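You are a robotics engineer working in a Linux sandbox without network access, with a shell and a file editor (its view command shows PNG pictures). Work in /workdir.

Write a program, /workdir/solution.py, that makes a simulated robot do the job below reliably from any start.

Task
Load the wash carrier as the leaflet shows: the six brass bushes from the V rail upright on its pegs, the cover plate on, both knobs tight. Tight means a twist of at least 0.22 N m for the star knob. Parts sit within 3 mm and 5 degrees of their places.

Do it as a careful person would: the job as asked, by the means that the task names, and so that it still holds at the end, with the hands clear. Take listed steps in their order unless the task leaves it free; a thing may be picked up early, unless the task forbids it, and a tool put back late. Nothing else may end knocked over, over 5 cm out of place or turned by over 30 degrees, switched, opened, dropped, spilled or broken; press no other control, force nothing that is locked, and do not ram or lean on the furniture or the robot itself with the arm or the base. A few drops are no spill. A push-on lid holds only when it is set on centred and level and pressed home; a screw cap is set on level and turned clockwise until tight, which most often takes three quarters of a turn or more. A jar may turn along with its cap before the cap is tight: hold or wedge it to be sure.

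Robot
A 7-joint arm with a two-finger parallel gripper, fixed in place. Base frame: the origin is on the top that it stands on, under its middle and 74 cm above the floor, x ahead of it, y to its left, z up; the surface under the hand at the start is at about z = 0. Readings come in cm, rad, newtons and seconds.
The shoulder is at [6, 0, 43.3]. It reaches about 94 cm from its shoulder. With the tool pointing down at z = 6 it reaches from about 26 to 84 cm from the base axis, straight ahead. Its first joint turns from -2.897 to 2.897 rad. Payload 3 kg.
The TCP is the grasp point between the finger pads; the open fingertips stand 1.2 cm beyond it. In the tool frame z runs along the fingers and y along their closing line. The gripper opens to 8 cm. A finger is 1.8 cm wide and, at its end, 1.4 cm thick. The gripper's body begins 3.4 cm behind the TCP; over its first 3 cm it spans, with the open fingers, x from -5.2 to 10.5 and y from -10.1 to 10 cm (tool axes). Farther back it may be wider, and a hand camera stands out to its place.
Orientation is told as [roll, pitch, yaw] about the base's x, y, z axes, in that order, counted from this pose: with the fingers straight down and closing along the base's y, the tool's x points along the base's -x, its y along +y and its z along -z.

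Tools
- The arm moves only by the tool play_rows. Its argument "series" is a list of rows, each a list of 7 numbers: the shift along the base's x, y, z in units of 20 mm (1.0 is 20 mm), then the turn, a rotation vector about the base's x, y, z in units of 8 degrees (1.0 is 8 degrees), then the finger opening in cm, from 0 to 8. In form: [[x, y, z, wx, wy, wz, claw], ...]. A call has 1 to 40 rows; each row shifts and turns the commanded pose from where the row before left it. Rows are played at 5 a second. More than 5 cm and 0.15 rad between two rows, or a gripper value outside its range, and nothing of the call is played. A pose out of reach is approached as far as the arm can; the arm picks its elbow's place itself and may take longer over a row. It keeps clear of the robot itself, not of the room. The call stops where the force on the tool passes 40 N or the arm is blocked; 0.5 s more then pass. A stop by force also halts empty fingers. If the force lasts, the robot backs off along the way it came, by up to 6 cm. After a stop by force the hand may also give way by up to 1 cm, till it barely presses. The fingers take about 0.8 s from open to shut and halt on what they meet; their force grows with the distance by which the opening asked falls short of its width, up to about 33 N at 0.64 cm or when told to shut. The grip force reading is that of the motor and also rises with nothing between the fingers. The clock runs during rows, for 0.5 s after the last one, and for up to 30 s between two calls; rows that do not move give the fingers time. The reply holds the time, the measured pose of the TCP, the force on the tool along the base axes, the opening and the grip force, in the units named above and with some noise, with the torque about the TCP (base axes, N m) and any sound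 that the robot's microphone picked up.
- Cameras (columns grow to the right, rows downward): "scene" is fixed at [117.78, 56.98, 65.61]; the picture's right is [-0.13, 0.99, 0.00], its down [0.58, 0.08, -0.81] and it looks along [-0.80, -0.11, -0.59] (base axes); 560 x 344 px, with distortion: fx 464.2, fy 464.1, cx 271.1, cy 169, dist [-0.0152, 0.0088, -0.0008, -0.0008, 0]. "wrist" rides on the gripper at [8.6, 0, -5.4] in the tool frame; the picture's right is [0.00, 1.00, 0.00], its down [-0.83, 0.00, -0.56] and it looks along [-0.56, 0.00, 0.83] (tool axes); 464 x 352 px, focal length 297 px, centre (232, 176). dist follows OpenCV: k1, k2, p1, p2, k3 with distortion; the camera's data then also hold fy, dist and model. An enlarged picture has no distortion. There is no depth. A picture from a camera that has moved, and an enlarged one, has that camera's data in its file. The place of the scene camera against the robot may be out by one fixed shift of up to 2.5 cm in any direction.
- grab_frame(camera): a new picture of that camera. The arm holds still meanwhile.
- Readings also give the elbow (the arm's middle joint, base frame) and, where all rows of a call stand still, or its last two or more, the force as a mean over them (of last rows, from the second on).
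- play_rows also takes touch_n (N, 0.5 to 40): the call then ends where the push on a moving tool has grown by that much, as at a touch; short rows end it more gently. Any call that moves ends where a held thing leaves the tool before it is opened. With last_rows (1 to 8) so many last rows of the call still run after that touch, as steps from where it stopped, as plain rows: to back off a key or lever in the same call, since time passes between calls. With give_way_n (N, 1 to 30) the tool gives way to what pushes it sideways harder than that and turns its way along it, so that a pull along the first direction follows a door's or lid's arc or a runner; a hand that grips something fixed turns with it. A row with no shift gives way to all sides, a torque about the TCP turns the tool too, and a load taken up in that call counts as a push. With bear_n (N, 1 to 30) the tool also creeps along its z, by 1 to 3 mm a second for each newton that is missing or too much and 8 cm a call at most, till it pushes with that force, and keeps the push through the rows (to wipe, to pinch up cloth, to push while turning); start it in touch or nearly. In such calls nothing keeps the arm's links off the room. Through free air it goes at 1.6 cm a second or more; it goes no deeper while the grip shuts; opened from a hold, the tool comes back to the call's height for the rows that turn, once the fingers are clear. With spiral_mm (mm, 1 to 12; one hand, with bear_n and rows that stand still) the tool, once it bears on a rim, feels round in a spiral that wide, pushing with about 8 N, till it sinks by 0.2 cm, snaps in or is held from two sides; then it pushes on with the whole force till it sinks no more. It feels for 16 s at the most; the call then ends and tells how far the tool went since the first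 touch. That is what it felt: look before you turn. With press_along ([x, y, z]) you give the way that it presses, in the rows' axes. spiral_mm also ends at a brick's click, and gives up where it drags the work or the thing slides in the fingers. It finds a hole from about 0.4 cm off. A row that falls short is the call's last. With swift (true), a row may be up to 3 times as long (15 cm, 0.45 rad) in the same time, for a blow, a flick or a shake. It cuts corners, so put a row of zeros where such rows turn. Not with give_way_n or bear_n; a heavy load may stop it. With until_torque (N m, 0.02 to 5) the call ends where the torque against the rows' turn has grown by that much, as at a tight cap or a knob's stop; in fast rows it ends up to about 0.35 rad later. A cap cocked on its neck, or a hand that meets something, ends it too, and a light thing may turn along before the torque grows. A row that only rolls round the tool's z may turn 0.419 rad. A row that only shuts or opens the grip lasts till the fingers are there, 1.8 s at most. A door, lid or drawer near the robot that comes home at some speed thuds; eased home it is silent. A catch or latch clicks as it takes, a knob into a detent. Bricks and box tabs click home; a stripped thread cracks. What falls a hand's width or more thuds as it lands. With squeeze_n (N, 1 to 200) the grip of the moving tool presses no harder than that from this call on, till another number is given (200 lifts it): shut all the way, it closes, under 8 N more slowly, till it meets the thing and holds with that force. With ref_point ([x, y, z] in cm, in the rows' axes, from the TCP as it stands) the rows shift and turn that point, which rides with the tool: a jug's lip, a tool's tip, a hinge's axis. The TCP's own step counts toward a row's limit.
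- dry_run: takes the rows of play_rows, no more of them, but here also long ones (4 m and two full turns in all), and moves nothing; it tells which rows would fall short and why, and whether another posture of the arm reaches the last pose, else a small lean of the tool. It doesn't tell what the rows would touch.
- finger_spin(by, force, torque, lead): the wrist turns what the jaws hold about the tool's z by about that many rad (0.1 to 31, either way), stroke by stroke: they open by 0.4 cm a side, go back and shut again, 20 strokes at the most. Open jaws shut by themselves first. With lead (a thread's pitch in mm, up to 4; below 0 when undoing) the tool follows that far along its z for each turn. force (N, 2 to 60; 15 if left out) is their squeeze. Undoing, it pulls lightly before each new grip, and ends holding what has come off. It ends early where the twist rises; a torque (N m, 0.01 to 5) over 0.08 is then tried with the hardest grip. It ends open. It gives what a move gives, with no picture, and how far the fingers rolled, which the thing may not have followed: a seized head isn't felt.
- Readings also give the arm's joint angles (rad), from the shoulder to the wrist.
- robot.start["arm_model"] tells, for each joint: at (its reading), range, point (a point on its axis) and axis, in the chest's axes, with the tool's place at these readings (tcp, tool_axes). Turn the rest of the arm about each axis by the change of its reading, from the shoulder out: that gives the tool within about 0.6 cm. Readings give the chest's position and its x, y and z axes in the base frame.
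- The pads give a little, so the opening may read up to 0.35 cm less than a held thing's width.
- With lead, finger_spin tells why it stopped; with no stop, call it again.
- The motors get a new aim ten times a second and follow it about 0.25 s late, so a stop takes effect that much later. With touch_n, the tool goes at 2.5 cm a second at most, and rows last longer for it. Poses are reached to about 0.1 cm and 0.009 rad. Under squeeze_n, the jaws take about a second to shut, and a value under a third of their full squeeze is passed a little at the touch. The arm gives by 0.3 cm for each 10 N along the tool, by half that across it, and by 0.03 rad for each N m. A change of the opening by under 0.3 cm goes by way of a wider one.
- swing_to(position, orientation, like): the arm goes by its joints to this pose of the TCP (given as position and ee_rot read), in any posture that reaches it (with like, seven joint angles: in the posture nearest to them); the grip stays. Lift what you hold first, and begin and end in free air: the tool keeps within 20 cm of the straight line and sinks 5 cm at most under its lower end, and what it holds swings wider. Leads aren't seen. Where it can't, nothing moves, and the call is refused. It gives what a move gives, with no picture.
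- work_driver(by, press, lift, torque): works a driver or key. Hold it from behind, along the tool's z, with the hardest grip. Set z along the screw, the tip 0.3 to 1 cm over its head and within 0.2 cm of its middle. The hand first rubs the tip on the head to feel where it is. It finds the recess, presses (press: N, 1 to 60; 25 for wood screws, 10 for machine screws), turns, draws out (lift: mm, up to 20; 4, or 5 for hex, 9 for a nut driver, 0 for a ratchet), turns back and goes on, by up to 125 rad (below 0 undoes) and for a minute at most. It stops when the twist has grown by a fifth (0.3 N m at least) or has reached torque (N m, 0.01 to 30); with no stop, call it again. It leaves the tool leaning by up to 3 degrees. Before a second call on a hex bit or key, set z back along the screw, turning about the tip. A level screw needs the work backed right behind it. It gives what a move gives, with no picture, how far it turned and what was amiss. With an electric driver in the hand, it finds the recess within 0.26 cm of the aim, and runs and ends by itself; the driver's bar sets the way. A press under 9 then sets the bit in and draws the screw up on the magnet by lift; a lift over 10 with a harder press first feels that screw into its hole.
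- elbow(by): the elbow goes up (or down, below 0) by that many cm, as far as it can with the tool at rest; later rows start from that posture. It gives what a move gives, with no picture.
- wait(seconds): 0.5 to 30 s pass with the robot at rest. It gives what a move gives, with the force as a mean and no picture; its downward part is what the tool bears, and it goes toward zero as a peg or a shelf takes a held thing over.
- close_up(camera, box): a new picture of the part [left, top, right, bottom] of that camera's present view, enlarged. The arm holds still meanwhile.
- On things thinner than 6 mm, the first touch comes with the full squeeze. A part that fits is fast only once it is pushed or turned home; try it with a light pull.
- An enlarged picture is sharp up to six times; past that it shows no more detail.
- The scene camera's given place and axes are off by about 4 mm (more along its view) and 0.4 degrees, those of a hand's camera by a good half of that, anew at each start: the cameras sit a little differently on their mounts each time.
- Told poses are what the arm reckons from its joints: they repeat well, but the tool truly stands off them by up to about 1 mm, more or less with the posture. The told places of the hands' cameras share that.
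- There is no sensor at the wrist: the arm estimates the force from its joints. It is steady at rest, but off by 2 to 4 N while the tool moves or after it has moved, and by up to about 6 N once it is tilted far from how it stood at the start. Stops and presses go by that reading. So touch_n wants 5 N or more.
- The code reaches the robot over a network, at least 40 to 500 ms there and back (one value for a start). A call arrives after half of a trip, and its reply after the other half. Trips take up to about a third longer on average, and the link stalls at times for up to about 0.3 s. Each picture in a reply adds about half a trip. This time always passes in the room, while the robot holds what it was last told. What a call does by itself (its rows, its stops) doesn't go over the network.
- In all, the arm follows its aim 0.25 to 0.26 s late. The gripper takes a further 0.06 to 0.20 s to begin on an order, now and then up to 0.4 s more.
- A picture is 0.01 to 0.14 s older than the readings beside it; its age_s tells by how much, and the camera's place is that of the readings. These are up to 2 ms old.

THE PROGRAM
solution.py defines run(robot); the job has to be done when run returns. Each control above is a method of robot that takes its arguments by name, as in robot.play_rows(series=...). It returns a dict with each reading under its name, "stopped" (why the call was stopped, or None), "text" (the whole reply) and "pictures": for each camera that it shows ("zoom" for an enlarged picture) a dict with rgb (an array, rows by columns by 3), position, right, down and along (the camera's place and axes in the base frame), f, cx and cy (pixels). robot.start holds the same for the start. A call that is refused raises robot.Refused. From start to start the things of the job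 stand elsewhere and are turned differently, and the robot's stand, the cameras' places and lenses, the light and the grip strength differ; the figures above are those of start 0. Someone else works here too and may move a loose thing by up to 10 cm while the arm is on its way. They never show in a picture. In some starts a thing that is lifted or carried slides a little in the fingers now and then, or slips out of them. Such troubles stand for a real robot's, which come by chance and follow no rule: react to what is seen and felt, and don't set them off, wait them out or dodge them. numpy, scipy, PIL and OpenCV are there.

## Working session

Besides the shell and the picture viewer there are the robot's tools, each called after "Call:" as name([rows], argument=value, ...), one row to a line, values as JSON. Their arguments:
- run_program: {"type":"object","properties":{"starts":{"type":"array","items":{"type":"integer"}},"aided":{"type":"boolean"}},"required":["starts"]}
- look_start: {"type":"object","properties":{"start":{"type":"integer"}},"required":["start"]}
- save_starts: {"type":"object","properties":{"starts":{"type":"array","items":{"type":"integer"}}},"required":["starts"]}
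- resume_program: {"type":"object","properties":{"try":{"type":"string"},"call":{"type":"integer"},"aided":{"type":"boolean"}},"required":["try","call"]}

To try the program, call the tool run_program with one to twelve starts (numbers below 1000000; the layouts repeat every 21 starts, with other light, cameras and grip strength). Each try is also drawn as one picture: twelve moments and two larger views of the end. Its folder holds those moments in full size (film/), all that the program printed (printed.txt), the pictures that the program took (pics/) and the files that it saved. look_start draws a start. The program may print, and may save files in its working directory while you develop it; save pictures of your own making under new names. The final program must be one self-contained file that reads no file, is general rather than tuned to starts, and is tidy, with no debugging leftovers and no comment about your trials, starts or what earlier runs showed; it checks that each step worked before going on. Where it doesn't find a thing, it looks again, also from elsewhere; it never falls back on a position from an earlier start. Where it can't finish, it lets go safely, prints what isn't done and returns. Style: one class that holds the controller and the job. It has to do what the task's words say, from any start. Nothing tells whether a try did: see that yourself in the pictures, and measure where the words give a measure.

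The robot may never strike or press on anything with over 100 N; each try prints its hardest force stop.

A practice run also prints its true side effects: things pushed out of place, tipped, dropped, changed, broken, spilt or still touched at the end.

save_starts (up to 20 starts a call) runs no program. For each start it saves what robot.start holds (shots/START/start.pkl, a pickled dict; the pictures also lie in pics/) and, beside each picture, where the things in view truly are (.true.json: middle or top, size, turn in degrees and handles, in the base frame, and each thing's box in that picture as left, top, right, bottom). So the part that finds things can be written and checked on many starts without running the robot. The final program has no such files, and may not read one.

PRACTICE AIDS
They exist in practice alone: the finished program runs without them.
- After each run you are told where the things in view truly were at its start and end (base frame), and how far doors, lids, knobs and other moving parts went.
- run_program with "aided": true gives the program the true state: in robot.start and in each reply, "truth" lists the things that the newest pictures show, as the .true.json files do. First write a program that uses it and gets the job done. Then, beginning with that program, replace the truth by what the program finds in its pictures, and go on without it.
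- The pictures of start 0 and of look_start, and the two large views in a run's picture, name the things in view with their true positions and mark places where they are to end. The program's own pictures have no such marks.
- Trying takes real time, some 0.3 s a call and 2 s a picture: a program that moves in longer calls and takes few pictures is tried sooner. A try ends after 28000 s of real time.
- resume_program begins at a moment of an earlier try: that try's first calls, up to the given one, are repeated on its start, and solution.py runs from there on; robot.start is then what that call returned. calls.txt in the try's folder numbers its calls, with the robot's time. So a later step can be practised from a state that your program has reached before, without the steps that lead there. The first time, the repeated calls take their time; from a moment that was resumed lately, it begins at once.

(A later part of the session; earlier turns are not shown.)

```bash
cd /workdir; cat src/40_job.py src/41_cover.py
```

```text
    # ------------------------------------------------------------------ holding things

    def take(self, name, position, up=UP, slack=0.5):
        """Shuts the fingers on a thing, which they centre and square, and checks by their gap that they hold it."""
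        self.grip(0)
        self.need(abs(self.gap - WIDTH[name]) < slack, f'the fingers did not shut properly on the {name}')
        up = unit(self.tool[:3, :3].T @ up * (1, 0, 1))
        self.holding = name
        self.hold(pose(place(inverse(self.tool), position) * (1, 0, 1), np.c_[np.cross((0, 1, 0), up), (0, 1, 0), up]))

    def hold(self, held):
        """Notes the pose of the thing in the hand, in the tool's axes."""
        self.held, self.load = held, place(held, SURFACE[self.holding])

    def held_solid(self):
        return post(self.tool @ self.held, (0, 0), *BODY[self.holding])

    def release(self, opening):
        self.holding, self.held, self.load = None, None, np.zeros((0, 3))
        self.grip(opening)

    def measure_held(self):
        """Corrects by a picture where the thing sits between the pads, if it is recognised."""
        if self.holding == 'knob':
            parts, doubt = self.knob_parts(), (0.2, 0.03, 0.15, 0, 0, 0.2)
            view = self.close_up(place(self.tool @ self.held, STAR_MIDDLE), 3.0)
            across_sight = unit(np.cross((0, 1, 0), self.camera_on_tool[:3, 3]))
            slides = np.array([pose(across_sight * way) for way in span(1.0, 0.04)])
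            guesses = [slides @ self.held @ flat(0, 0, yaw) for yaw in span(30, 5) * DEG]
        else:
            if self.holding == 'bush':
                wall = (self.flank_outline, None) if abs(self.held[2, 2]) > 0.93 else (self.bore_outline, blueness)
                parts, doubt = [(self.rim_outline, shine), wall], (0.3, 0.03, 0.3, 0.01, 0.1, 0)
            else:
                parts, doubt = [(self.cover_outline, blueness)], (0.3, 0.05, 0.3, 0.03, 0.1, 0.02)
            view, slides = self.picture(), spread(pose(), span(1.0, 0.1), [0], span(1.0, 0.2))
            guesses = [pose(rotation=turn((0, 1, 0), pitch)) @ slides @ self.held for pitch in span(0.5, 0.05)]
        thing, score = max((self.best_of([view], parts, self.tool @ frames, 0.12, 20.0) for frames in guesses),
                           key=lambda found: found[1])
        thing, share = self.fit([view], parts, thing, doubt, (0.15, 0.1))
        if self.holding == 'knob':
            thing = thing @ flat(0, 0, -yaw_of(inverse(self.tool @ self.held) @ thing))
        if score > 0.4 and share > 0.3:
            self.hold(inverse(self.tool) @ thing)

    def lower(self, target, careful, beyond=0.0, speed=2.5):
        """Goes down to a pose, the last cm by touch; gives how far above it the tool stopped."""
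        if self.tool[2, 3] - target[2, 3] > careful + 0.5 or apart(self.tool, shifted(target, UP * careful))[1] > 0.02:
            self.need(self.move(shifted(target, UP * careful), speed=7.0), 'the way down was not free')
        self.move(shifted(target, -UP * beyond), speed=speed, touch_n=TOUCH)
        return self.tool[2, 3] - target[2, 3]

    def set_down(self, goal, careful):
        """Lowers the thing in the hand to a pose; gives how far above it the thing stopped."""
        if self.lower(goal @ inverse(self.held), careful, 0.2) > 0.3:
            self.measure_held()
        return (self.tool @ self.held)[2, 3] - goal[2, 3]

    def press_home(self, force, search_mm):
        """Bears down on the thing in the hand, feeling round for the way in, till it sinks no more."""
        self.play([[0.0] * 6 + [self.opening]] * 2, bear_n=force, spiral_mm=search_mm, press_along=[0, 0, -1])

    def is_bare(self, view, spot, radius):
        """Whether a picture shows nothing but the mat round a spot, as far as the thing in the hand lets it."""
        points = np.vstack([ring(share * radius, 0.0, 24, spot) for share in (0.3, 0.7, 1.1)])
        pixels = self.project(view, points)
        seen = self.sample(self.uncovered(view, [self.held_solid()]), pixels) > 0.99
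        return (self.sample(greenness(view['rgb']), pixels)[seen] < 0.06).sum() < 6

    def standing_option(self, spot, cost, heading):
        """How to stand the thing in the hand on a spot and let go; round a bush the hand then comes upright.

        Where the hand can't lean far enough, the thing is set on its edge, from which it settles by itself. A knob that
        won't settle upright needs room for another grip from the other side.
        """
        radius, lean = BODY[self.holding][0], np.arctan2(self.held[0, 2], -self.held[2, 2])
        short = lean - np.clip(lean, -29 * DEG, MOST_LEAN[self.holding])
        goal = resting(self.holding, flat(*spot, heading) @ pose((-radius, 0, 0), turn((0, 1, 0), -short))
                       @ pose((radius, 0, -BODY[self.holding][1])))
        down = goal @ inverse(self.held)
        if self.holding == 'bush':
            upright = tool_pose((*spot, GRIP_HEIGHT['bush']), heading)
            away = [down @ pose((0, 0, -0.5 - 5 * abs(short))), upright, shifted(upright, UP * 9)]
        else:
            away = [down @ pose((0, 0, -3)), shifted(down @ pose((0, 0, -3)), UP * 9)]
            if abs(short) > 35 * DEG:
                away.append(tool_pose((*down[:2, 3], 2.5), self.heading(down), (30 if lean > 0 else -42) * DEG))
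        return {'cost': cost, 'place': (spot, cost, heading), 'goal': goal,
                'poses': [shifted(down, UP * 9), down, *away]}

    def stand(self, spots):
        """Stands the bush or knob in the hand on one of the spots, as upright as it can, and lets go."""
        name, radius = self.holding, BODY[self.holding][0]
        everywhere = [(spot, cost, heading) for spot, cost in spots for heading in np.arange(16) * np.pi / 8]
        for _ in range(5):
            for places in (self.good_places if name == 'bush' else [], everywhere):
                plans = self.plans([self.standing_option(*one) for one in places], OPENING[name], ('table',))
                if plans and plans[0]['cost'] < 8:
                    break
            self.good_places = [plan['place'] for plan in plans[:16] if name == 'bush']
            plan = self.go(plans)
            self.need(plan, f'there is no place to stand the {name}')
            spot, before = plan['place'][0], self.held
            self.measure_held()
            if not self.is_bare(self.view if name == 'bush' else self.picture(), spot, radius):
                everywhere = [one for one in everywhere if np.linalg.norm(one[0] - spot) > 2 * radius + 2]
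                self.good_places = []
            elif apart(before, self.held)[1] < 6 * DEG:
                break
        plan = self.standing_option(*plan['place'])
        self.need(self.set_down(plan['goal'], 2.5) < 0.7, f'something is in the way of standing the {name}')
        back = self.tool @ inverse(plan['poses'][1]) @ plan['poses'][2]
        if name == 'knob':
            self.release(WIDTH[name] + 0.6)
            self.note(self.robot.wait(seconds=1.0))
        self.release(OPENING[name])
        if name == 'bush':
            self.bushes.insert(0, flat(*spot, plan['place'][2], BUSH_LENGTH / 2))
            self.need(self.move(back, plan['poses'][3]), 'the hand did not come upright')
        else:
            self.knobs.insert(0, plan['goal'])
            self.move(back, plan['poses'][3], speed=6.0)

    # ------------------------------------------------------------------ the bushes

    def load_bush(self, peg):
        self.need(self.bushes, 'a bush is missing')
        if tilt_of(self.bushes[0]) > 45 * DEG:
            self.pick_lying_bush()
            self.stand(self.free_spots(BUSH_RADIUS))
        else:
            self.reach_standing_bush()
        bush = self.find_rim(self.picture(), self.bushes[0], 1.5)
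        self.need(bush is not None, 'the bush does not stand where it was put')
        grasp = tool_pose(bush[:3, 3] + UP * (GRIP_HEIGHT['bush'] - BUSH_LENGTH / 2), self.heading(self.tool))
        if apart(self.tool, grasp)[0] > 0.2:
            self.move(grasp, speed=2.5, touch_n=TOUCH)
        self.take('bush', bush[:3, 3])
        self.bushes.pop(0)
        self.move(shifted(grasp, UP * 9))
        self.set_on_peg(peg)

    @staticmethod
    def heading(tool):
        return np.arctan2(-tool[0, 1], tool[1, 1])

    def find_rim(self, view, bush, reach):
        """The pose of an upright bush within some distance of where it is expected, or None."""
        parts = [(self.rim_outline, shine)]
        bush, score = self.best_of([view], parts, spread(bush, span(reach, 0.1), span(reach, 0.1)), 0.2)
        return self.fit([view], parts, bush, (0.5, 0.5, 0, 0, 0, 0), (0.2, 0.15))[0] if score > 0.45 else None

    def pick_lying_bush(self):
        """Grips the next bush from one end, leaning along it, so that it can be turned upright."""
        options = []
        for bush in self.bushes[0] @ np.array([pose(), pose(rotation=turn((0, 1, 0), np.pi))]):
            axis = bush[:3, 2]
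            for lean, roll in itertools.product((30, 26, 22, 18), (0, -7, 7, -14, 14)):
                grasp = tool_pose(bush[:3, 3] + axis + UP * (0.15 + abs(roll) * 0.01), np.arctan2(-axis[1], -axis[0]),
                                  lean * DEG, roll * DEG) @ pose((0, 0, -0.3))
                options.append({'cost': (30 - lean) * 0.12 + abs(roll) * 0.1, 'bush': bush,
                                'poses': [shifted(grasp, UP * 9), grasp]})
        self.open_to(8.0)
        plan = self.go(self.plans(options, 8.0, ('bush',)))
        self.need(plan, 'the next bush is out of reach')
        view, parts = self.picture(), [(self.rim_outline, None), (self.flank_outline, goldness)]
        bush, score = self.best_of([view], parts, spread(plan['bush'], span(0.5, 0.1), [0], span(1.5, 0.1)), 0.15)
        self.need(score > 0.45, 'the next bush is not where it was')
        bush, _ = self.fit([view], parts, bush, (0.3, 0.05, 1, 0, 0, 0), (0.2, 0.15))
        shift = (bush[:3, 3] - plan['bush'][:3, 3]) * (1, 1, 0)
        above, grasp = (shifted(one, shift) for one in plan['poses'])
        self.need(self.lower(grasp, 3.5) < 0.4, 'the fingers met something beside the bush')
        self.take('bush', plan['bush'][:3, 3] + shift, bush[:3, 2])
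        self.bushes.pop(0)
        self.move(above, speed=7.0)

    def reach_standing_bush(self):
        """Lowers the open hand round the next bush, which stands upright."""
        top = self.bushes[0][:3, 3] + UP * (GRIP_HEIGHT['bush'] - BUSH_LENGTH / 2)
        self.open_to(OPENING['bush'])
        plan = self.go(self.plans([{'cost': 0, 'poses': [tool_pose(top + UP * 8, heading), tool_pose(top, heading)]}
                                   for heading in np.arange(16) * np.pi / 8], self.opening, ('bush',)))
        self.need(plan, 'a standing bush is out of reach')
        bush = self.find_rim(self.picture(), self.bushes[0], 1.5)
        self.need(bush is not None, 'the standing bush is not where it was')
        grasp, self.bushes[0] = shifted(plan['poses'][1], bush[:3, 3] - self.bushes[0][:3, 3]), bush
        self.need(self.lower(grasp, 3.5) < 0.4, 'the fingers met something beside the bush')

    def set_on_peg(self, peg):
        """Lowers the upright bush in the hand onto a peg and checks that it sits there."""
        def tool_at(heading):
            return self.seat(peg) @ flat(0, 0, heading) @ inverse(self.held)

        options = [{'cost': cost, 'heading': heading, 'poses': [shifted(tool_at(heading), UP * rise), tool_at(heading)]}
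                   for heading in np.arange(8) * np.pi / 4 for rise, cost in ((11, 0), (8.5, 1))]
        plan = self.go(self.plans(options, OPENING['peg'], ('pegs',)))
        self.need(plan, 'the next peg is out of reach')
        self.measure_held()
        self.need(self.fit_carrier([self.view], hidden_by=[self.held_solid()])
                  or any(self.find_rim(self.view, self.seat(other), 0.3) is not None for other in self.filled),
                  'the carrier is not where it was')
        too_high = self.set_down(self.seat(peg) @ flat(0, 0, plan['heading']), 3.8)
        if too_high > 1.3:
            self.move(shifted(self.tool, UP * 7))
        self.need(too_high <= 1.3, 'the bush does not go onto its peg')
        self.release(OPENING['peg'])
        self.move(shifted(self.tool, UP * 8))
        self.need(self.find_rim(self.picture(), self.seat(peg), 0.3) is not None, 'the bush does not sit on its peg')
        self.filled.append(peg)

    def open_to(self, opening):
        if abs(self.opening - opening) > 0.05:
            self.grip(opening)

    # ------------------------------------------------------------------ the cover

    def put_cover_on(self):
        for _ in range(5):
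            self.locate_cover()
            plans = self.plans(self.cover_options(), OPENING['cover'], ('handle',))
            if plans:
                break
            self.drag_cover()
        self.need(plans, 'the cover is out of reach')
        if self.cover[2, 3] < COVER_SEAT - 1.0:
            self.check_bushes(self.heading(plans[0]['poses'][-1]))
        self.fetch_cover(plans)
        self.seat_cover()

    def locate_cover(self):
        """Corrects the cover's pose from close by."""
        outward = np.arctan2(*(self.cover[:2, 3] - self.shoulder[:2])[::-1])
        view = self.look_from(place(self.cover, (0, 0, COVER_THICKNESS)), 33,
                              outward + np.pi + span(np.pi, np.pi / 4)[1:], np.array([10, 25, 40]) * DEG)
        self.need(view, 'the cover can not be looked at')
        self.find_cover([view])
        cover, share = self.fit_cover([view], self.cover, self.cover[2, 3] > 0.5, (1.2, 0.8, 0.4, 0.2))
        self.need(share > 0.55, 'the cover is not where it was')
        self.cover = cover

    @staticmethod
    def handle_grasps(roll=0.0):
        """Tool poses on the cover's handle, in the cover's axes, each with a cost."""
        return [(tool_pose((0, 0, HANDLE_MIDDLE), side, lean * DEG, roll * DEG) @ pose((0, 0, -0.3)),
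                 0.02 * abs(lean) + 0.25 * abs(roll)) for side in (0, np.pi) for lean in (0, 12, -12, 24, -24, -34)]

    @staticmethod
    def hole_grasps():
        """Tool poses with the fingertips in two neighbouring holes, in the cover's axes, each with a cost."""
        grasps = []
        for one, other in itertools.permutations(PEGS, 2):
            if np.linalg.norm(other - one) < 9:
                pair = flat(*(one + other) / 2, np.arctan2(*(other - one)[::-1]) + np.pi / 2)
                for lean in np.array([0, 15, -15, 28, -30, -42]) * DEG:
                    corner = 0.9 * np.sin(lean)
                    tips = tool_pose((corner, 0, 0.15 + abs(corner)), 0, lean)
                    grasps.append((pair @ tips @ pose((0, 0, -1.2)), abs(lean)))
        return grasps

    def hook_grasps(self):
        """Tool poses, at full stretch, with one fingertip in a hole and the other above the plate, each with a cost."""
        grasps, shoulder = [], place(inverse(self.cover), self.shoulder)[:2]
        for hole, side, lean in itertools.product(PEGS, (-1, 1), np.array([28, -30, -42]) * DEG):
            corner = 0.9 * np.sin(lean)
            tip = (flat(*hole, np.arctan2(*(shoulder - hole)[::-1]) + np.pi * (lean > 0))
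                   @ tool_pose((corner, 0, 0.25 + abs(corner)), 0, lean, side * 9 * DEG))
            grasps.append((tip @ pose((0, side * (OPENING['holes'] / 2 + 0.7), -1.2)), abs(lean)))
        return grasps

    def cover_options(self):
        """Ways to grip the cover and to carry it onto the studs; rolled about the handle, the hand reaches farther."""
        options = []
        for roll, side in itertools.product((0, 4, -4, 8, -8), (0, np.pi)):
            for (grasp, cost), (hanging, _) in zip(self.handle_grasps(roll), self.handle_grasps()):
                start, end = self.cover @ grasp, self.carrier @ flat(0, 0, side, COVER_SEAT) @ hanging
                lifted = shifted(start, UP * (COVER_SEAT + 6 - self.cover[2, 3]))
                cost += 0.2 * apart(start, end)[1] + 2 * max(self.stretch(start) - LONGEST_STRETCH + 1, 0)
                options.append({'cost': cost, 'grasp': grasp,
                                'poses': [shifted(start, UP * 6), start, lifted, shifted(end, UP * 6), end]})
        return [option for option in options if self.stretch(option['poses'][1]) < LONGEST_STRETCH]

    def nearer_place(self):
        """The pose to which the cover is best slid, so that the hand both reaches its handle and has room there."""
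        solids = self.solids(('table', 'plate', 'handle'))
        places = spread(self.cover, span(10, 1), span(10, 1), [0], [0], [0], span(0.45, 0.15))
        grasps = np.array([grasp for grasp, cost in self.handle_grasps() if cost < 0.6])
        too_far = 3 * np.maximum(self.stretch(places[:, None] @ grasps) - LONGEST_STRETCH + 1.2, 0)
        effort = np.array([apart(self.cover, one) for one in places]) @ (0.1, 1.5)
        ways = np.array([[between(self.cover, one, share) for share in (0.3, 0.65, 1)] for one in places])
        room = self.room(ways.reshape(-1, 4, 4), SURFACE['cover'], solids).reshape(-1, 3).min(1)
        least = min(0.4, self.room([self.cover], SURFACE['cover'], solids)[0] - 0.05)
        costs = effort + 1.5 * np.maximum(1.5 - room, 0) + 99 * ((room < least) | (effort < 0.15))
        best = np.argsort(costs + too_far.min(1))[:150]
        hands = (places[best, None] @ grasps).reshape(-1, 4, 4)
        hand_room = self.room(hands, self.hand_body[::3], solids).reshape(len(best), -1)
        costs = costs[best] + (too_far[best] + 5 * np.maximum(1.8 - hand_room, 0)).min(1)
        self.need(costs.min() < 99, 'there is no room to slide the cover nearer')
        return places[best[costs.argmin()]]

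    def reach_cover(self, plans, opening):
        """Lowers the open fingers to the cover by one of the plans; gives that plan."""
        self.open_to(opening)
        plan = self.go(plans)
        self.need(plan, 'the cover is out of reach')
        cover, share = self.fit_cover([self.picture()], self.cover, self.cover[2, 3] > 0.5, (0.5, 0.3, 0.2))
        self.need(share > 0.5, 'the cover is not where it was')
        self.cover = cover
        self.need(self.lower(cover @ plan['grasp'], 2.5) < 0.4, 'the fingers met something on their way to the cover')
        return plan

    def drag_cover(self):
        """Slides the cover nearer with the fingertips in two of its holes, or else a short way with one."""
        nearer = self.nearer_place()
        pull = (nearer - self.cover)[:3, 3]
        ways = [(self.hole_grasps(), between(self.cover, nearer, share)) for share in (1.0, 0.5, 0.25)]
        ways.append((self.hook_grasps(), shifted(self.cover, pull * 5 / max(np.linalg.norm(pull), 5))))
        for grasps, goal in ways:
            options = [{'cost': cost, 'grasp': grasp,
                        'poses': [shifted(self.cover @ grasp, UP * 5), self.cover @ grasp, goal @ grasp]}
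                       for grasp, cost in grasps]
            plans = self.plans(options, OPENING['holes'], ('plate', 'table'))
            if plans:
                break
        plan = self.reach_cover(plans, OPENING['holes'])
        self.move(goal @ plan['grasp'], speed=2.5, spin=0.15, touch_n=25)
        self.cover = level(self.tool @ inverse(plan['grasp']))
        self.move(self.tool @ pose((0, 0, -2)), shifted(self.tool @ pose((0, 0, -2)), UP * 6), speed=6.0)

    def check_bushes(self, heading):
        """Looks from above, with the hand at a heading, where exactly the carrier is and whether it is fully loaded."""
        headings = heading + np.array([0, 1, -1, 2]) * np.pi / 2
        view = self.look_from(place(self.carrier, (0, 0, CARRIER_TOP)), 31, headings, cost=2.0)
        self.need(view and self.fit_carrier([view]), 'the carrier is not where it was')
        self.filled = [peg for peg in self.filled if self.find_rim(view, self.seat(peg), 0.3) is not None]
        self.need(len(self.filled) == len(PEGS), 'not all bushes sit on their pegs')

    def fetch_cover(self, plans):
        """Brings the cover over the studs."""
        plan = self.reach_cover(plans, OPENING['cover'])
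        self.take('cover', self.cover[:3, 3], self.cover[:3, 2])
        self.move(shifted(self.tool, UP * 2), speed=3.0)
        self.need(self.move(*plan['poses'][2:4], speed=9.0), 'the cover could not be carried over the studs')

    def seat_cover(self):
        """Lowers the cover over the studs onto the bushes, lets go and checks how it lies."""
        for twist in np.array([0, 0.6, -0.6, 0]) * DEG:
            self.measure_held()
            side = np.pi * (abs(wrap(yaw_of(self.tool @ self.held) - yaw_of(self.carrier))) > np.pi / 2)
            seat = self.carrier @ flat(0, 0, side + twist, COVER_SEAT)
            if self.set_down(seat, 3.0) > 0.3:
                self.press_home(12, 3)
            self.measure_held()
            if self.is_seated(self.tool @ self.held):
                self.release(OPENING['cover'])
                self.cover = seat
                self.move(shifted(self.tool, UP * 8))
                self.check_cover()
                return
            self.move(shifted(self.tool, UP * (COVER_SEAT + 6 - (self.tool @ self.held)[2, 3])), speed=4.0)
        raise RuntimeError('the cover does not go over the studs')

    @staticmethod
    def is_seated(cover):
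        """Whether both ends of the cover are at the height of the bushes."""
        return np.abs(place(cover, np.c_[STUDS, (0, 0)])[:, 2] - COVER_SEAT).max() < 0.6

    def check_cover(self):
        """Looks from above whether the cover lies on the bushes, and corrects the carrier's place by it."""
        self.cover_on = False
        view = self.look_from(self.cover[:3, 3], 31, self.heading(self.tool) + np.arange(4) * np.pi / 2, cost=1.0)
        self.need(view, 'the cover can not be looked at')
        cover, share = self.fit_cover([view], self.cover, True)
        self.need(share > 0.6 and self.is_seated(cover), 'the cover does not lie on the bushes')
        self.cover, self.cover_on = cover, True
        self.carrier = flat(*cover[:2, 3], yaw_of(self.carrier) + wrap(yaw_of(cover) - yaw_of(self.carrier), np.pi))
```

```bash
cd /workdir; cat src/42_knob.py src/49_work.py src/90_run.py; cat final.sh
```

```text
    # ------------------------------------------------------------------ the knobs

    def put_knob_on(self, stud):
        """Puts the next knob on a stud; one that has fallen over is first stood upright on the table."""
        self.need(self.knobs, 'a knob is missing')
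        for other, place_of_stud in enumerate(STUDS):
            if np.linalg.norm(place(inverse(self.carrier), self.knobs[0][:3, 3]) - (*place_of_stud, KNOB_START)) < 1.3:
                self.knobs.pop(0)
                return self.note_knob_on(other)
        for _ in range(5):
            self.locate_knob()
            upright = tilt_of(self.knobs[0]) < 20 * DEG
            self.pick_knob()
            if upright:
                return self.start_knob(stud)
            self.stand(self.knob_spots())
        raise RuntimeError('a knob does not come to stand upright')

    def knob_spots(self):
        """Free spots for a knob, best out of the cover's way."""
        inward = unit((self.shoulder - self.cover[:3, 3]) * (1, 1, 0))
        cover_way = [block(shifted(self.cover, inward * way), (*np.negative(COVER_HALF), 0), (*COVER_HALF, 1))
                     for way in (0, 8)]
        return [(spot, cost + 0.5 * max(0, 7 - distance_to(cover_way, np.array([[*spot, 0]]))[0]))
                for spot, cost in self.free_spots(KNOB_RADIUS + 1.5)]

    def park_knobs(self):
        """Moves each knob that the loaded carrier would hem in to a free spot."""
        self.parking_tries[len(self.filled)] -= 1
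        loaded = copy.copy(self)
        loaded.filled, loaded.knobs_on = range(len(PEGS)), range(len(STUDS))
        loaded.bushes, loaded.cover = [], shifted(self.carrier, UP * COVER_SEAT)
        for _ in range(len(self.knobs)):
            loaded.knobs = self.knobs
            later = min([plan['cost'] for plan in loaded.knob_plans(0.7)], default=99)
            if later > 5.0 and min([plan['cost'] for plan in self.knob_plans(0.3)], default=99) < later - 0.5:
                self.locate_knob()
                self.pick_knob()
                self.stand(self.knob_spots())
            self.knobs.append(self.knobs.pop(0))
        self.parking_tries[len(self.filled)] = 0

    def recognise_knob(self, view, guesses, reach):
        """Finds a knob that rests about as in one of the guesses; gives its pose and how well it fits, up to 1."""
        shifts, parts = spread(pose(), span(reach, 0.15), span(reach, 0.15)), self.knob_parts()
        knob, score = max((self.best_of([view], parts, shifts @ guess, 0.15, 25.0) for guess in guesses),
                          key=lambda found: found[1])
        floor, tipping = self.foot_of(knob)[2], 0.08 * (abs(knob[2, 2]) < 0.9)
        knob, share = self.fit([view], parts, knob, (0.2, 0.2, 0.1, tipping, tipping, 0.2), (0.2, 0.12, 0.08),
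                               self.solids(('table', 'knob')))
        sight = place(knob, STAR_MIDDLE) - self.eye(view)[:3, 3]
        return shifted(knob, sight / sight[2] * (resting('knob', knob, floor) - knob)[2, 3]), (score + share) / 2

    def locate_knob(self):
        """Finds from close by, if need be from a second place, where and on which side the next knob rests."""
        middle = place(self.knobs[0], STAR_MIDDLE)
        floor = (COVER_SEAT + COVER_THICKNESS) * (middle[2] > COVER_SEAT)
        rests = [[resting('knob', flat(*middle[:2], heading * DEG) @ pose(rotation=turn((0, 1, 0), tilt * DEG))
                          @ flat(0, 0, spin * DEG, -STAR_MIDDLE[2]), floor)
                  for heading in (range(0, 360, 15) if tilt % 180 else range(0, 30, 10)) for spin in (0, 30)]
                 for tilt in (0, 45, 90, 180)]
        for distance in (24, 34):
            if self.look_from(middle, distance, slants=np.array([0, 15, 30, 42]) * DEG):
                view = self.close_up(middle, 4.5)
                knob, quality = max((self.recognise_knob(view, guesses, 2.0) for guesses in rests),
                                    key=lambda found: found[1] + 0.08 * (found[0][2, 2] < -0.9))
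                if quality > 0.72:
                    self.knobs[0] = knob
                    return
        self.false_knobs.append(self.knobs.pop(0)[:3, 3])
        raise RuntimeError('what looked like a knob is none, or has been moved')

    def knob_plans(self, least=0.15):
        """Ways to grip the next knob with the fingertips just above what it rests on.

        An upright knob is best gripped upright and across its flats, any other across its tilt and with a lean that
        helps to right it. Where there is no room for that, it is gripped askew, only to be carried to a better place.
        """
        knob, tilt, foot = self.knobs[0], tilt_of(self.knobs[0]), self.foot_of(self.knobs[0])
        first = yaw_of(knob) if abs(knob[2, 2]) > 0.9 else np.arctan2(knob[1, 2], knob[0, 2])
        grasps = []
        for heading, lean, aside in itertools.product(first + np.arange(36) * 10 * DEG, LEANS, (0, 0.5, -0.5)):
            height = 0.3 + 1.2 * np.cos(lean) + 0.9 * abs(np.sin(lean))
            grasp = flat(*foot[:2], heading, foot[2]) @ tool_pose((aside, 0, height), 0, lean)
            needed = np.arctan2(*(knob[:3, 2] @ grasp[:3, :3] * (1, 0, -1))[::2])
            if tilt < 20 * DEG:
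                cost = 1.7 * abs(lean) + 0.5 * (lean != 0) + 1.5 * abs(wrap(heading - yaw_of(knob), np.pi / 3))
            elif self.is_askew(knob, grasp):
                cost = 25 + 1.7 * abs(lean) + 3 * abs(knob[:3, 2] @ grasp[:3, 1])
            else:
                short = needed - np.clip(needed, -29 * DEG, MOST_LEAN['knob'])
                cost = 12 * abs(short) + 4 * abs(knob[:3, 2] @ grasp[:3, 1])
            grasps.append((grasp, cost + 3 * abs(aside)))
        room = self.room([grasp for grasp, _ in grasps], self.hand_body[::3], self.solids(('knob',)))
        grasps = sorted((one for one, gap in zip(grasps, room) if gap > least), key=lambda one: one[1])
        for count in range(0, len(grasps), 250):
            options = []
            for grasp, cost in grasps[count:count + 250]:
                back = -grasp[:3, 2]
                ways_out = (back * 3 + UP * 1.5, UP), (UP * 4.5, UP), (back * 4.5, back), (back * (5, 5, 2), UP)
                for first, second in ways_out:
                    near = shifted(grasp, first)
                    options.append({'cost': cost, 'poses': [shifted(near, second * 9), near, grasp]})
            plans = self.plans(options, OPENING['knob'], ('knob', 'table'), least=least)
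            if plans:
                return plans
        return []

    @staticmethod
    def foot_of(knob):
        """The point below the middle of a knob's star on what the knob rests on."""
        return np.r_[place(knob, STAR_MIDDLE)[:2], place(knob, SURFACE['knob'])[:, 2].min()]

    @staticmethod
    def is_askew(knob, grasp):
        """Whether a knob's axis lies well out of the plane between the pads."""
        return abs(knob[:3, 2] @ grasp[:3, 1]) > 0.3

    def pick_knob(self):
        """Lifts the next knob, after a last look at it unless something stands between it and the camera."""
        self.open_to(OPENING['knob'])
        plan = self.go(self.knob_plans(), 12)
        self.need(plan, 'the next knob is out of reach')
        above, near, grasp = plan['poses']
        self.need(self.move(near, speed=6.0, touch_n=20), 'the way down to the knob was not free')
        view = self.close_up(place(self.knobs[0], STAR_MIDDLE), 3.4)
        knob, quality = self.recognise_knob(view, self.knobs[:1], 1.0)
        showing = self.in_sight(view, place(self.knobs[0], STAR + STAR_MIDDLE), self.solids(('knob', 'table'))).mean()
        if quality < 0.7 and showing < 0.6:
            knob, quality = self.knobs[0], 1.0
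        if quality > 0.6:
            grasp = shifted(grasp, (knob - self.knobs[0])[:3, 3] * (1, 1, 0))
            self.move(grasp, speed=2.5, touch_n=TOUCH)
            if apart(self.tool, grasp)[0] < 0.5:
                if self.is_askew(knob, grasp):
                    self.take('knob', self.foot_of(knob), slack=2.0)
                else:
                    self.take('knob', knob[:3, 3], knob[:3, 2])
                self.knobs.pop(0)
        self.move(near, above, speed=6.0)
        self.need(self.holding, 'the knob could not be gripped')

    def start_knob(self, stud):
        """Sets the knob in the hand on a stud, down to the start of the thread, lets go and checks that it stays."""
        starts = [self.carrier @ flat(*STUDS[stud], heading, KNOB_START) for heading in np.arange(16) * np.pi / 8]
        options = [{'cost': 0, 'start': start,
                    'poses': [shifted(start, UP * rise) @ inverse(self.held) for rise in (5, 0)]} for start in starts]
        plan = self.go(self.plans(options, OPENING['knob'], ('plate',)))
        self.need(plan, 'the stud is out of reach')
        for search_mm in (3, 5, 7):
            self.measure_held()
            touch = self.lower(plan['start'] @ inverse(self.held), 1.6, 0.45, 1.2)
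            if touch > 0.35:
                self.press_home(10, search_mm)
            if -0.35 < (self.tool @ self.held)[2, 3] - KNOB_START < max(0.4, touch - 0.5):
                self.release(OPENING['knob'])
                self.move(shifted(self.tool, UP * 5))
                return self.note_knob_on(stud)
            self.move(shifted(self.tool, UP * 5))
        raise RuntimeError('the knob does not go onto its stud')

    def look_at_knob(self, axes, shifts):
        """Takes the open hand over a stud; gives the axis that suited it and the pose of the knob on the stud.

        An axis is a level pose on the carrier, which also sets the hand's heading. The knob is sought by these shifts.
        """
        stroke = [tool_pose((0, 0, KNOB_SEAT + GRIP_HEIGHT['knob'] + rise), heading)
                  for rise, heading in ((5.5, 0), (0, 0), (0, -1.5))]
        options = [{'cost': 0, 'axis': axis, 'poses': list(self.carrier @ axis @ stroke)} for axis in axes]
        self.open_to(OPENING['knob'])
        plan = self.go(self.plans(options, self.opening, ('studs',)))
        self.need(plan, 'the stud is out of reach')
        knob = shifted(self.carrier @ plan['axis'], UP * KNOB_START)
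        view = self.close_up(place(knob, UP * (KNOB_HEIGHT - 0.4)), 3.0)
        parts, doubt = self.knob_parts(), [0.5 * np.ptp(values) for values in shifts] + [0, 0, 0.2]
        knob, _ = self.best_of([view], parts, spread(knob, *shifts, [0], [0], np.arange(-6, 6) * 5 * DEG), 0.1, 30)
        knob, share = self.fit([view], parts, knob, doubt, (0.15, 0.08))
        self.need(share > 0.6, 'the knob does not show on its stud')
        return plan['axis'], knob

    def note_knob_on(self, stud):
        """Checks that a knob is on a stud, and notes the stud's axis by it: later looks then give its height."""
        axes = [flat(*STUDS[stud], heading) for heading in np.arange(16) * np.pi / 8]
        axis, knob = self.look_at_knob(axes, (span(0.48, 0.06), span(0.48, 0.06), [0]))
        self.stud_axes[stud] = flat(*place(inverse(self.carrier), knob[:3, 3])[:2], yaw_of(axis))
        self.knobs_on.append(stud)

    def knob_on(self, stud):
        """The pose of the knob on a stud."""
        return self.look_at_knob([self.stud_axes[stud]], ([0], span(0.3, 0.06), span(0.72, 0.06) - 0.4))[1]

    def spin(self, knob, angle, force):
        """Lowers the hand round a knob, turns it clockwise and lifts the hand; tells whether no force stopped it."""
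        self.need(self.lower(tool_pose(place(knob, UP * GRIP_HEIGHT['knob']), self.heading(self.tool)), 3.5) < 0.4,
                  'the fingers met something beside the knob')
        self.note(self.robot.finger_spin(by=float(angle), force=force, torque=TWIST, lead=THREAD_PITCH * 10))
        unhindered = not self.stopped or 'twist' in self.stopped
        self.grip(OPENING['knob'])
        self.move(shifted(self.tool, UP * 4))
        return unhindered

    def run_down(self, stud):
        """Spins a knob down to just above the cover: tightened on its own it would tip the cover over the bushes."""
        for _ in range(7):
            knob = self.knob_on(stud)
            way = knob[2, 3] - KNOB_SEAT - 0.13
            if way < 0.06:
                return
            self.spin(knob, min(2 * np.pi * way / THREAD_PITCH, 16), 15)
        raise RuntimeError('the knob does not take its thread')

    def tighten(self, stud):
        """Turns a knob with the hardest grip till it gives no more.

        Each try asks for an odd number of half points of the star, so that a knob that follows looks turned.
        """
        knob = self.knob_on(stud)
        for _ in range(8):
            unhindered = self.spin(knob, 9 * np.pi / 6, 60)
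            before, knob = knob, self.knob_on(stud)
            turned = abs(wrap(yaw_of(knob) - yaw_of(before), np.pi / 3)) > 6 * DEG
            if unhindered and not turned and knob[2, 3] < KNOB_SEAT + 0.15:
                return
        raise RuntimeError('the knob does not get tight')

    def tighten_knobs(self):
        """Runs both knobs down, tightens them in turn, tries each once more, and checks the cover."""
        for stud in self.knobs_on:
            self.run_down(stud)
        for stud in self.knobs_on[::-1] * 2:
            self.tighten(stud)
        self.check_cover()
        self.tight = True

    # ------------------------------------------------------------------ the job

    def work(self):
        """Does the job; after a setback it lets go, looks afresh and goes on from what it sees."""
        setbacks = collections.Counter()
        while max(setbacks.values(), default=0) < 8:
            try:
                self.survey()
                while not self.tight:
                    self.next_step()
                print('Done: the bushes stand on their pegs, the cover is on and both knobs are tight.')
                return
            except (RuntimeError, ValueError, self.robot.Refused) as setback:
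                print(f'Setback: {setback}.')
                setbacks[self.still_to_do()] += 1
                self.failed_poses.append(self.aim)
                self.let_go()
        print(f'Not done: {self.still_to_do()}.')

    def next_step(self):
        pegs = [peg for peg in range(len(PEGS)) if peg not in self.filled]
        studs = [stud for stud in range(len(STUDS)) if stud not in self.knobs_on]
        if self.parking_tries.get(len(self.filled)) and not self.cover_on:
            self.park_knobs()
        elif pegs:
            self.load_bush(pegs[0])
        elif not self.cover_on:
            self.put_cover_on()
        elif studs:
            self.put_knob_on(studs[0])
        else:
            self.tighten_knobs()

    def still_to_do(self):
        return (f'{len(PEGS) - len(self.filled)} bushes to load, {"" if self.cover_on else "the cover to put on, "}'
                f'{len(STUDS) - len(self.knobs_on)} knobs to put on, the knobs to tighten')

    def let_go(self):
        """Puts down what is in the hand, on a free place or else straight below, and lifts the open hand clear."""
        for way in (self.put_back, self.put_down_here):
            with contextlib.suppress(RuntimeError, ValueError, self.robot.Refused):
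                if self.holding:
                    way()
        with contextlib.suppress(self.robot.Refused):
            self.holding = None
            self.release(min(max(self.opening, self.gap + 1.5), 8.0))
            self.move(shifted(self.tool, UP * np.clip(30 - self.tool[2, 3], 0, 10)), speed=6.0, touch_n=20)

    def put_back(self):
        if self.holding != 'cover':
            self.move(shifted(self.tool, UP * np.clip(20 - self.tool[2, 3], 0, 8)), speed=6.0, touch_n=20)
            self.stand(self.free_spots(BODY[self.holding][0]))
            return
        down = level(self.cover, self.cover[2, 3]) @ inverse(self.held)
        rise = COVER_SEAT + 6 - (self.tool @ self.held)[2, 3]
        self.need(self.move(shifted(self.tool, UP * rise), shifted(down, UP * (COVER_SEAT + 6 - self.cover[2, 3])),
                            speed=8.0), 'the cover could not be carried back')
        self.put_down_here()

    def put_down_here(self):
        self.move(shifted(self.tool, -UP * (place(self.tool, self.load)[:, 2].min() + 0.2)), speed=2.5, touch_n=TOUCH)
        self.release(OPENING[self.holding])


def run(robot):
    CarrierLoader(robot).work()
cd /workdir; sh build.sh src/00_head.py src/10_arm.py src/20_vision.py src/30_find.py src/4*.py src/90_run.py
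```

```bash
cd /workdir; cat src/20_vision.py
```

```text
    # ------------------------------------------------------------------ pictures

    def as_view(self, picture):
        axes = Rotation.from_matrix(np.c_[picture['right'], picture['down'], picture['along']]).as_matrix()
        view = {'rgb': picture['rgb'].astype(np.float32) * self.gain, 'told': pose(picture['position'], axes),
                'focal': picture['f'], 'centre': np.array([picture['cx'], picture['cy']]) - 0.5,
                'open': np.ones(picture['rgb'].shape[:2], np.float32)}
        half = self.gap / 2
        parts = [((-1.3, half - 0.2, -0.9), (1.3, half + 1.8, 1.5)),
                 ((-1.4, half + 0.5, -1.6), (1.4, half + 2.3, -0.4)),
                 ((-1.4, half + 0.7, -3.6), (1.4, half + 3.0, -1.6))]
        view['open'] = self.uncovered(view, [block(self.tool @ pose(rotation=turn(UP, side)), *part)
                                             for part in parts for side in (0, np.pi)])
        return view

    def picture(self):
        self.view = self.as_view(self.robot.grab_frame(camera='wrist')['pictures']['wrist'])
        return self.view

    def close_up(self, target, radius):
        """An enlarged picture of what lies within a radius of a point."""
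        plain = {**self.view, 'told': self.tool @ self.camera_on_tool}
        size = np.array(plain['rgb'].shape[1::-1])
        depth = place(inverse(self.eye(plain)), target)[2]
        half = np.clip(plain['focal'] * radius / depth * size / size[1], size / 12, size / 2)
        middle = np.clip(self.project(plain, target), half, size - half)
        box = np.r_[middle - half, middle + half].round().astype(int).tolist()
        return self.as_view(self.robot.close_up(camera='wrist', box=box)['pictures']['zoom'])

    def balance(self, view):
        """Sets the colour gains by the table's green mat, for this picture and those to come."""
        red, green, blue = np.moveaxis(view['rgb'], 2, 0)
        mat = (greenness(view['rgb']) > 0.13) & (green > 1.07 * np.maximum(red, blue)) & (view['open'] > 0)
        if mat.mean() > 0.1:
            mat &= green > 0.85 * np.percentile(green[mat], 70)
            gain = MAT_COLOUR / np.median(view['rgb'][mat], 0)
            view['rgb'], self.gain = view['rgb'] * gain, self.gain * gain
        return view

    def eye(self, view):
        """Where the camera truly was, as far as its mount has been calibrated."""
        return view['told'] @ self.mount

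    def project(self, view, points, eye=None):
        local = place(inverse(self.eye(view) if eye is None else eye), points)
        return local[..., :2] / np.maximum(local[..., 2:], 0.05) * view['focal'] + view['centre']

    @staticmethod
    def sample(image, pixels):
        """An image's values at pixel positions; zero outside it."""
        maps = np.clip(pixels, -9, 9999).reshape(-1, 2).astype(np.float32)
        count = len(maps)
        maps = np.pad(maps, ((0, -count % 512 if count else 512), (0, 0))).reshape(-1, 512, 2)
        values = cv2.remap(image, maps, None, cv2.INTER_LINEAR)
        return values.reshape(-1, *image.shape[2:])[:count].reshape(*pixels.shape[:-1], *image.shape[2:])

    def uncovered(self, view, solids):
        """The mask of the pixels that neither the fingers nor the solids cover."""
        mask = view['open'].copy()
        for solid in solids:
            corners = corners_of(solid)
            ahead = place(inverse(self.eye(view)), corners)[:, 2] > 1.0
            if ahead.sum() > 2:
                pixels = np.clip(self.project(view, corners[ahead]), -3e4, 3e4).round().astype(np.int32)
                cv2.fillConvexPoly(mask, cv2.convexHull(pixels), 0)
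        return mask

    def in_sight(self, view, points, solids=()):
        """Which points the picture shows, with neither the fingers nor one of the solids in front of them."""
        seen = self.sample(view['open'], self.project(view, points)) > 0.99
        if len(solids) and seen.any():
            way = self.eye(view)[:3, 3] - points[seen]
            steps = np.minimum(np.r_[np.arange(0.7, 12, 0.7), np.arange(12, 40, 2.0)],
                               np.linalg.norm(way, axis=1)[:, None])
            rays = points[seen][:, None] + steps[..., None] * unit(way)[:, None]
            seen[seen] = distance_to(solids, rays).min(1) > 0.25
        return seen

    def look_options(self, target, distance, headings, slants, cost):
        """Poses from which the wrist camera sees a point a little above its picture's middle.

        A slant is the angle between the line of sight and the vertical; each heading costs that much more than the
        one before it.
        """
        sight = self.camera_on_tool[:3, :3] @ unit((0, -0.12, 1))
        own_slant = np.arctan2(-sight[0], sight[2])
        options = []
        for order, heading in enumerate(headings):
            for rank, slant in enumerate(slants):
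                rotation = tool_pose((0, 0, 0), heading, slant - own_slant)[:3, :3]
                position = target - rotation @ (sight * distance + self.camera_on_tool[:3, 3])
                options.append({'cost': cost * order + 0.7 * rank, 'poses': [pose(position, rotation)]})
        return options

    def look_from(self, target, distance, headings=None, slants=(0.0, 15 * DEG, 30 * DEG), cost=0.0):
        """Takes the wrist camera to where it sees a point; gives the picture, or None if there is no such place."""
        headings = np.arange(8) * np.pi / 4 if headings is None else headings
        options = self.look_options(np.asarray(target, float), distance, headings, slants, cost)
        return self.picture() if self.go(self.plans(options, self.opening, load=self.load, least=2.0)) else None

    # ------------------------------------------------------------------ matching shapes

    def chart(self, views, height, wanted, unwanted=None, solids=()):
        """A map of the table at a height: 1 for one kind of surface, -1 for another (or any other), else 0."""
        total = weight = 0
        for view in views:
            classes, seen = colour_classes(view['rgb']), self.uncovered(view, solids)
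            against = 1 - classes[wanted] if unwanted is None else classes[unwanted]
            pixels = self.project(view, CHART + UP * height)
            total = total + self.sample((classes[wanted] - against) * seen, pixels)
            weight = weight + self.sample(seen, pixels)
        return total / np.maximum(weight, 1)

    @staticmethod
    def match(chart, half, radius, rim, allowed=True):
        """The pose at which a rounded rectangle stands out best from a rim around it, and how well, up to 1."""
        steps = span(np.ceil(np.hypot(*half) + radius + rim), CELL)
        cells = np.stack(np.meshgrid(steps, steps, 0.0, indexing='ij'), -1)[:, :, 0]
        best = None, -1.0
        for yaw in np.linspace(0, np.pi, int(3 * max(half)) + 1, endpoint=False):
            distance = distance_to([(flat(0, 0, yaw), np.array([*half, 9.0]), radius)], cells)
            inside, outside = distance < 0, (distance > CELL) & (distance < rim)
            scores = cv2.filter2D(chart, -1, (inside / inside.sum() - outside / outside.sum()) / 2) * allowed
            cell = np.unravel_index(scores.argmax(), scores.shape)
            if scores[cell] > best[1]:
                best = flat(*CHART[cell][:2], yaw), scores[cell]
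        return best

    def best_of(self, views, parts, frames, depth, cap=50.0):
        """Of several poses, the one with the greatest step in shade across a thing's outline, and that step, up to 1.

        `parts` pairs outlines with the shades that fall across them; an outline gives the edge points, in the thing's
        axes, that a camera at some point sees. With no shade, any step in colour counts. The step is taken a depth
        inside and outside the outline.
        """
        scores = 0.0
        for outline, shade in parts:
            total = count = sought = 0
            for view in views:
                edge = outline(place(inverse(frames[len(frames) // 2]), self.eye(view)[:3, 3]))
                sides = (edge[:, None, :3] + depth * np.array([[-1], [1]]) * edge[:, None, 6:]).reshape(-1, 3)
                pixels = self.project(view, sides @ frames[:, :3, :3].transpose(0, 2, 1) + frames[:, None, :3, 3])
                image = cv2.GaussianBlur(view['rgb'], (0, 0), 1.0)
                values = self.sample(image if shade is None else shade(image), pixels)
                steps = values[:, 0::2] - values[:, 1::2]
                seen = self.sample(view['open'], pixels) > 0.99
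                seen = seen[:, 0::2] & seen[:, 1::2]
                steps = np.linalg.norm(steps, axis=2) if shade is None else steps
                total, count = total + (np.clip(steps / cap, -1, 1) * seen).sum(1), count + seen.sum(1)
                sought = max(sought, len(edge))
            scores = scores + total / np.maximum(count, max(0.25 * sought, 0.8 * count.max(), 8)) / len(parts)
        return frames[scores.argmax()], scores.max()

    def find_edges(self, view, edge, shade, reach):
        """Looks across an edge, given in the base frame, for where the shade falls most steeply.

        With no shade, any step in colour counts. Gives the pixels, the directions across, and the steps' heights.
        """
        pixels = self.project(view, edge[:, :3])
        along = unit(self.project(view, edge[:, :3] + 0.01 * edge[:, 3:6]) - pixels + 1e-12)
        across = along[:, ::-1] * (1, -1)
        across *= np.where((across * (self.project(view, edge[:, :3] + 0.01 * edge[:, 6:]) - pixels)).sum(1) < 0,
                           -1, 1)[:, None]
        offsets = np.arange(-reach - 2, reach + 2.1, 0.5)
        spots = (pixels[:, None, None] + offsets[None, :, None, None] * across[:, None, None]
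                 + np.array([-1.0, 0, 1])[None, None, :, None] * along[:, None, None])
        colours = self.sample(view['rgb'], spots).mean(2)
        if shade is None:
            fall = np.linalg.norm(ndimage.gaussian_filter1d(colours, 1.5, 1, 1), axis=2)
        else:
            fall = -ndimage.gaussian_filter1d(shade(colours), 1.5, 1, 1)
        rows = np.arange(len(fall))
        peak = (fall * np.exp(-0.35 * (offsets / reach) ** 2))[:, 3:-3].argmax(1) + 3
        for _ in range(2):
            peak = np.clip(peak + np.sign(fall[rows, peak + 1] - fall[rows, peak - 1]).astype(int)
                           * (np.maximum(fall[rows, peak + 1], fall[rows, peak - 1]) > fall[rows, peak]),
                           2, len(offsets) - 3)
        before, top, after = (fall[rows, peak + step] for step in (-1, 0, 1))
        fine = np.clip((after - before) / np.maximum(4 * top - 2 * before - 2 * after, 1e-6), -0.5, 0.5)
        usable = self.sample(view['open'], spots[:, [0, -1], 1]).min(1) > 0.99
        return (pixels + (offsets[peak] + 0.5 * fine)[:, None] * across, across,
                np.where(usable & (top >= np.maximum(before, after)), 6 * top, 0.0))

    def fit(self, views, parts, frame, doubt, reaches, solids=(), mount_doubt=(0,) * 6):
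        """Moves a thing's outline onto the edges in the pictures.

        `doubt` tells by how much the thing may be off along and about its axes; `reaches` are the search widths in cm,
        round by round. With a `mount_doubt` the camera's mount is fitted too. Gives the pose and the share of the
        outline that lies on edges.
        """
        doubt = np.r_[doubt, mount_doubt].astype(float)
        free, values = doubt > 0, np.zeros(12)
        share = 0.0
        for reach in reaches:
            found, sought = [], 0
            for view, (outline, shade) in itertools.product(views, parts):
                now, seen = frame @ nudge(values), {**view, 'told': view['told'] @ nudge(values[6:])}
                local = outline(place(inverse(now), self.eye(seen)[:3, 3]))
                local = local[self.in_sight(seen, place(now, local[:, :3]), solids)]
                if len(local) < 3:
                    continue
                edge = np.c_[place(now, local[:, :3]), local[:, 3:6] @ now[:3, :3].T, local[:, 6:] @ now[:3, :3].T]
                scale = view['focal'] / np.median(place(inverse(self.eye(seen)), edge[:, :3])[:, 2])
                pixels, across, height = self.find_edges(seen, edge, shade, max(2.0, round(reach * scale)))
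                good = height > 10
                sought += len(local)
                found.append((view, local[good, :3], pixels[good], across[good], max(0.5, 0.025 * scale)))
            if sum(len(item[1]) for item in found) < 10:
                return frame, 0.0

            def misses(guess):
                values[free] = guess * doubt[free]
                now, mount = frame @ nudge(values), nudge(values[6:]) @ self.mount
                return np.concatenate([
                    ((self.project(view, place(now, points), view['told'] @ mount) - pixels) * across).sum(1) / slack
                    for view, points, pixels, across, slack in found] + [guess])

            result = least_squares(misses, values[free] / doubt[free], loss='cauchy', f_scale=max(1.0, 4 * reach),
                                   max_nfev=12)
            share = (np.abs(misses(result.x)[:-free.sum()]) < 2).sum() / sought
        if share > 0.7:
            self.mount = nudge(values[6:]) @ self.mount
        return frame @ nudge(values), share

    # ------------------------------------------------------------------ outlines, as seen from a point

    @staticmethod
    def turned_away(edge, eye):
        """The part of a top edge below which the wall faces away from the camera."""
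        return edge[((eye - edge[:, :3]) * edge[:, 6:]).sum(1) < 0.3]

    @staticmethod
    def table_outline(_eye):
        return polygon_edge(rectangle((45, 1)) + (0, 1), 0.0, 1.5, 0.0)[:60]

    def carrier_outline(self, eye):
        return self.turned_away(polygon_edge(rectangle(CARRIER_HALF), CARRIER_TOP, 0.5, 0.6), eye)

    def cover_outline(self, eye):
        edges = [polygon_edge(rectangle(COVER_HALF), COVER_THICKNESS, 0.5, 0.6)]
        edges += [circle_edge(COVER_HOLE, COVER_THICKNESS, peg, 24, hole=True) for peg in PEGS]
        return self.turned_away(np.vstack(edges), eye)

    @staticmethod
    def leaflet_outline(_eye):
        edge = polygon_edge(rectangle((LEAFLET_HALF_WIDTH, LEAFLET_LENGTH / 2)) + (0, LEAFLET_LENGTH / 2), 0, 1.5, 1)
        return (edge[edge[:, 1] < 20].reshape(-1, 3) @ turn((1, 0, 0), np.pi / 2 - LEAFLET_LEAN).T).reshape(-1, 9)

    @staticmethod
    def rim_outline(eye):
        """The outer and the inner edge of a bush's end face, the one toward its z."""
        edges = []
        for radius, side in ((BUSH_RADIUS, 1), (BUSH_BORE, -1)):
            edge = circle_edge(radius, BUSH_LENGTH / 2 - BUSH_CHAMFER, count=48, hole=side < 0)
            chamfer_hidden = ((eye - edge[:, :3]) * (edge[:, 6:] + UP)).sum(1) < 0
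            edge[chamfer_hidden, :3] += BUSH_CHAMFER * (UP - edge[chamfer_hidden, 6:])
            edges.append(edge)
        return np.vstack(edges)

    @staticmethod
    def bore_outline(eye):
        """The far end of a bush's bore, as far as it shows through the near end."""
        edge = circle_edge(BUSH_BORE, BUSH_CHAMFER - BUSH_LENGTH / 2, count=48)
        way = eye - edge[:, :3]
        at_rim = edge[:, :3] + way * (BUSH_LENGTH - 2 * BUSH_CHAMFER) / way[:, 2:]
        return edge[np.hypot(*at_rim[:, :2].T) < BUSH_BORE - 0.2]

    @staticmethod
    def flank_outline(eye, half_length=BUSH_LENGTH / 2):
        """The silhouette of a bush."""
        bearing = np.arctan2(eye[1], eye[0])
        opening = np.arccos(min(BUSH_RADIUS / np.hypot(*eye[:2]), 1.0))
        edges = []
        for angle in (bearing - opening, bearing + opening):
            outward = np.array([np.cos(angle), np.sin(angle), 0])
            points = outward * BUSH_RADIUS + UP * span(half_length - 0.4, 0.35)[:, None]
            edges.append(np.c_[points, np.tile(np.r_[UP, outward], (len(points), 1))])
        for end in (-1, 1):
            edge = circle_edge(BUSH_RADIUS, end * (half_length - BUSH_CHAMFER), count=36)
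            wall_shows = ((eye - edge[:, :3]) * edge[:, 6:]).sum(1) > 0
            face_shows = end * eye[2] > half_length
            if not face_shows:
                edge[:, 6:] = UP * end
            edges.append(edge[wall_shows != face_shows])
        return np.vstack(edges)

    @staticmethod
    def prism_outline(eye, corners, bottom, top):
        """The edges that show of an upright prism: round its ends, and along its sides where it ends to the eye."""
        edges = []
        for z, face_shows in ((top, eye[2] > top), (bottom, eye[2] < bottom)):
            edge = polygon_edge(corners[:, :2], z, 9, 0.25 * np.linalg.norm(corners[1] - corners[0]))
            edges.append(edge[face_shows | ((unit(eye - edge[:, :3]) * edge[:, 6:]).sum(1) > 0.1)])
        sideways = corners @ np.cross(UP, eye)
        if abs(unit(eye)[2]) < 0.9:
            outermost = corners[[sideways.argmin(), sideways.argmax()]]
            points = np.linspace(UP * bottom, UP * top, 10)[1:-1, None] + outermost
            edges.append(np.c_[points.reshape(-1, 3), np.tile(np.r_[UP, UP], (16, 1))])
        edge = np.vstack(edges)
        edge[:, 6:] = unit(np.cross(edge[:, 3:6], eye - edge[:, :3]))
        return edge

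    def star_outline(self, eye):
        """A knob's star; its points lie on the knob's x."""
        return self.prism_outline(eye, STAR, HUB_LENGTH, KNOB_HEIGHT)

    def hub_outline(self, eye):
        """The mouth of a knob's hole and what the star leaves to be seen of its hub."""
        hub = self.prism_outline(eye, ring(HUB_RADIUS, count=16), 0.0, HUB_LENGTH)
        hub = hub[hub[:, 2] < HUB_LENGTH]
        if eye[2] > HUB_LENGTH:
            way = eye - hub[:, :3]
            at_star = hub[:, :3] + way * (HUB_LENGTH - hub[:, 2:3]) / way[:, 2:]
            hub = hub[np.hypot(*at_star[:, :2].T) > KNOB_RADIUS]
        if abs(unit(eye)[2]) < 0.25:
            return hub
        return np.vstack([hub, circle_edge(KNOB_HOLE, KNOB_HEIGHT * (eye[2] > 0), count=24)])

    def knob_parts(self):
        return [(self.hub_outline, None), (self.star_outline, None)]
```

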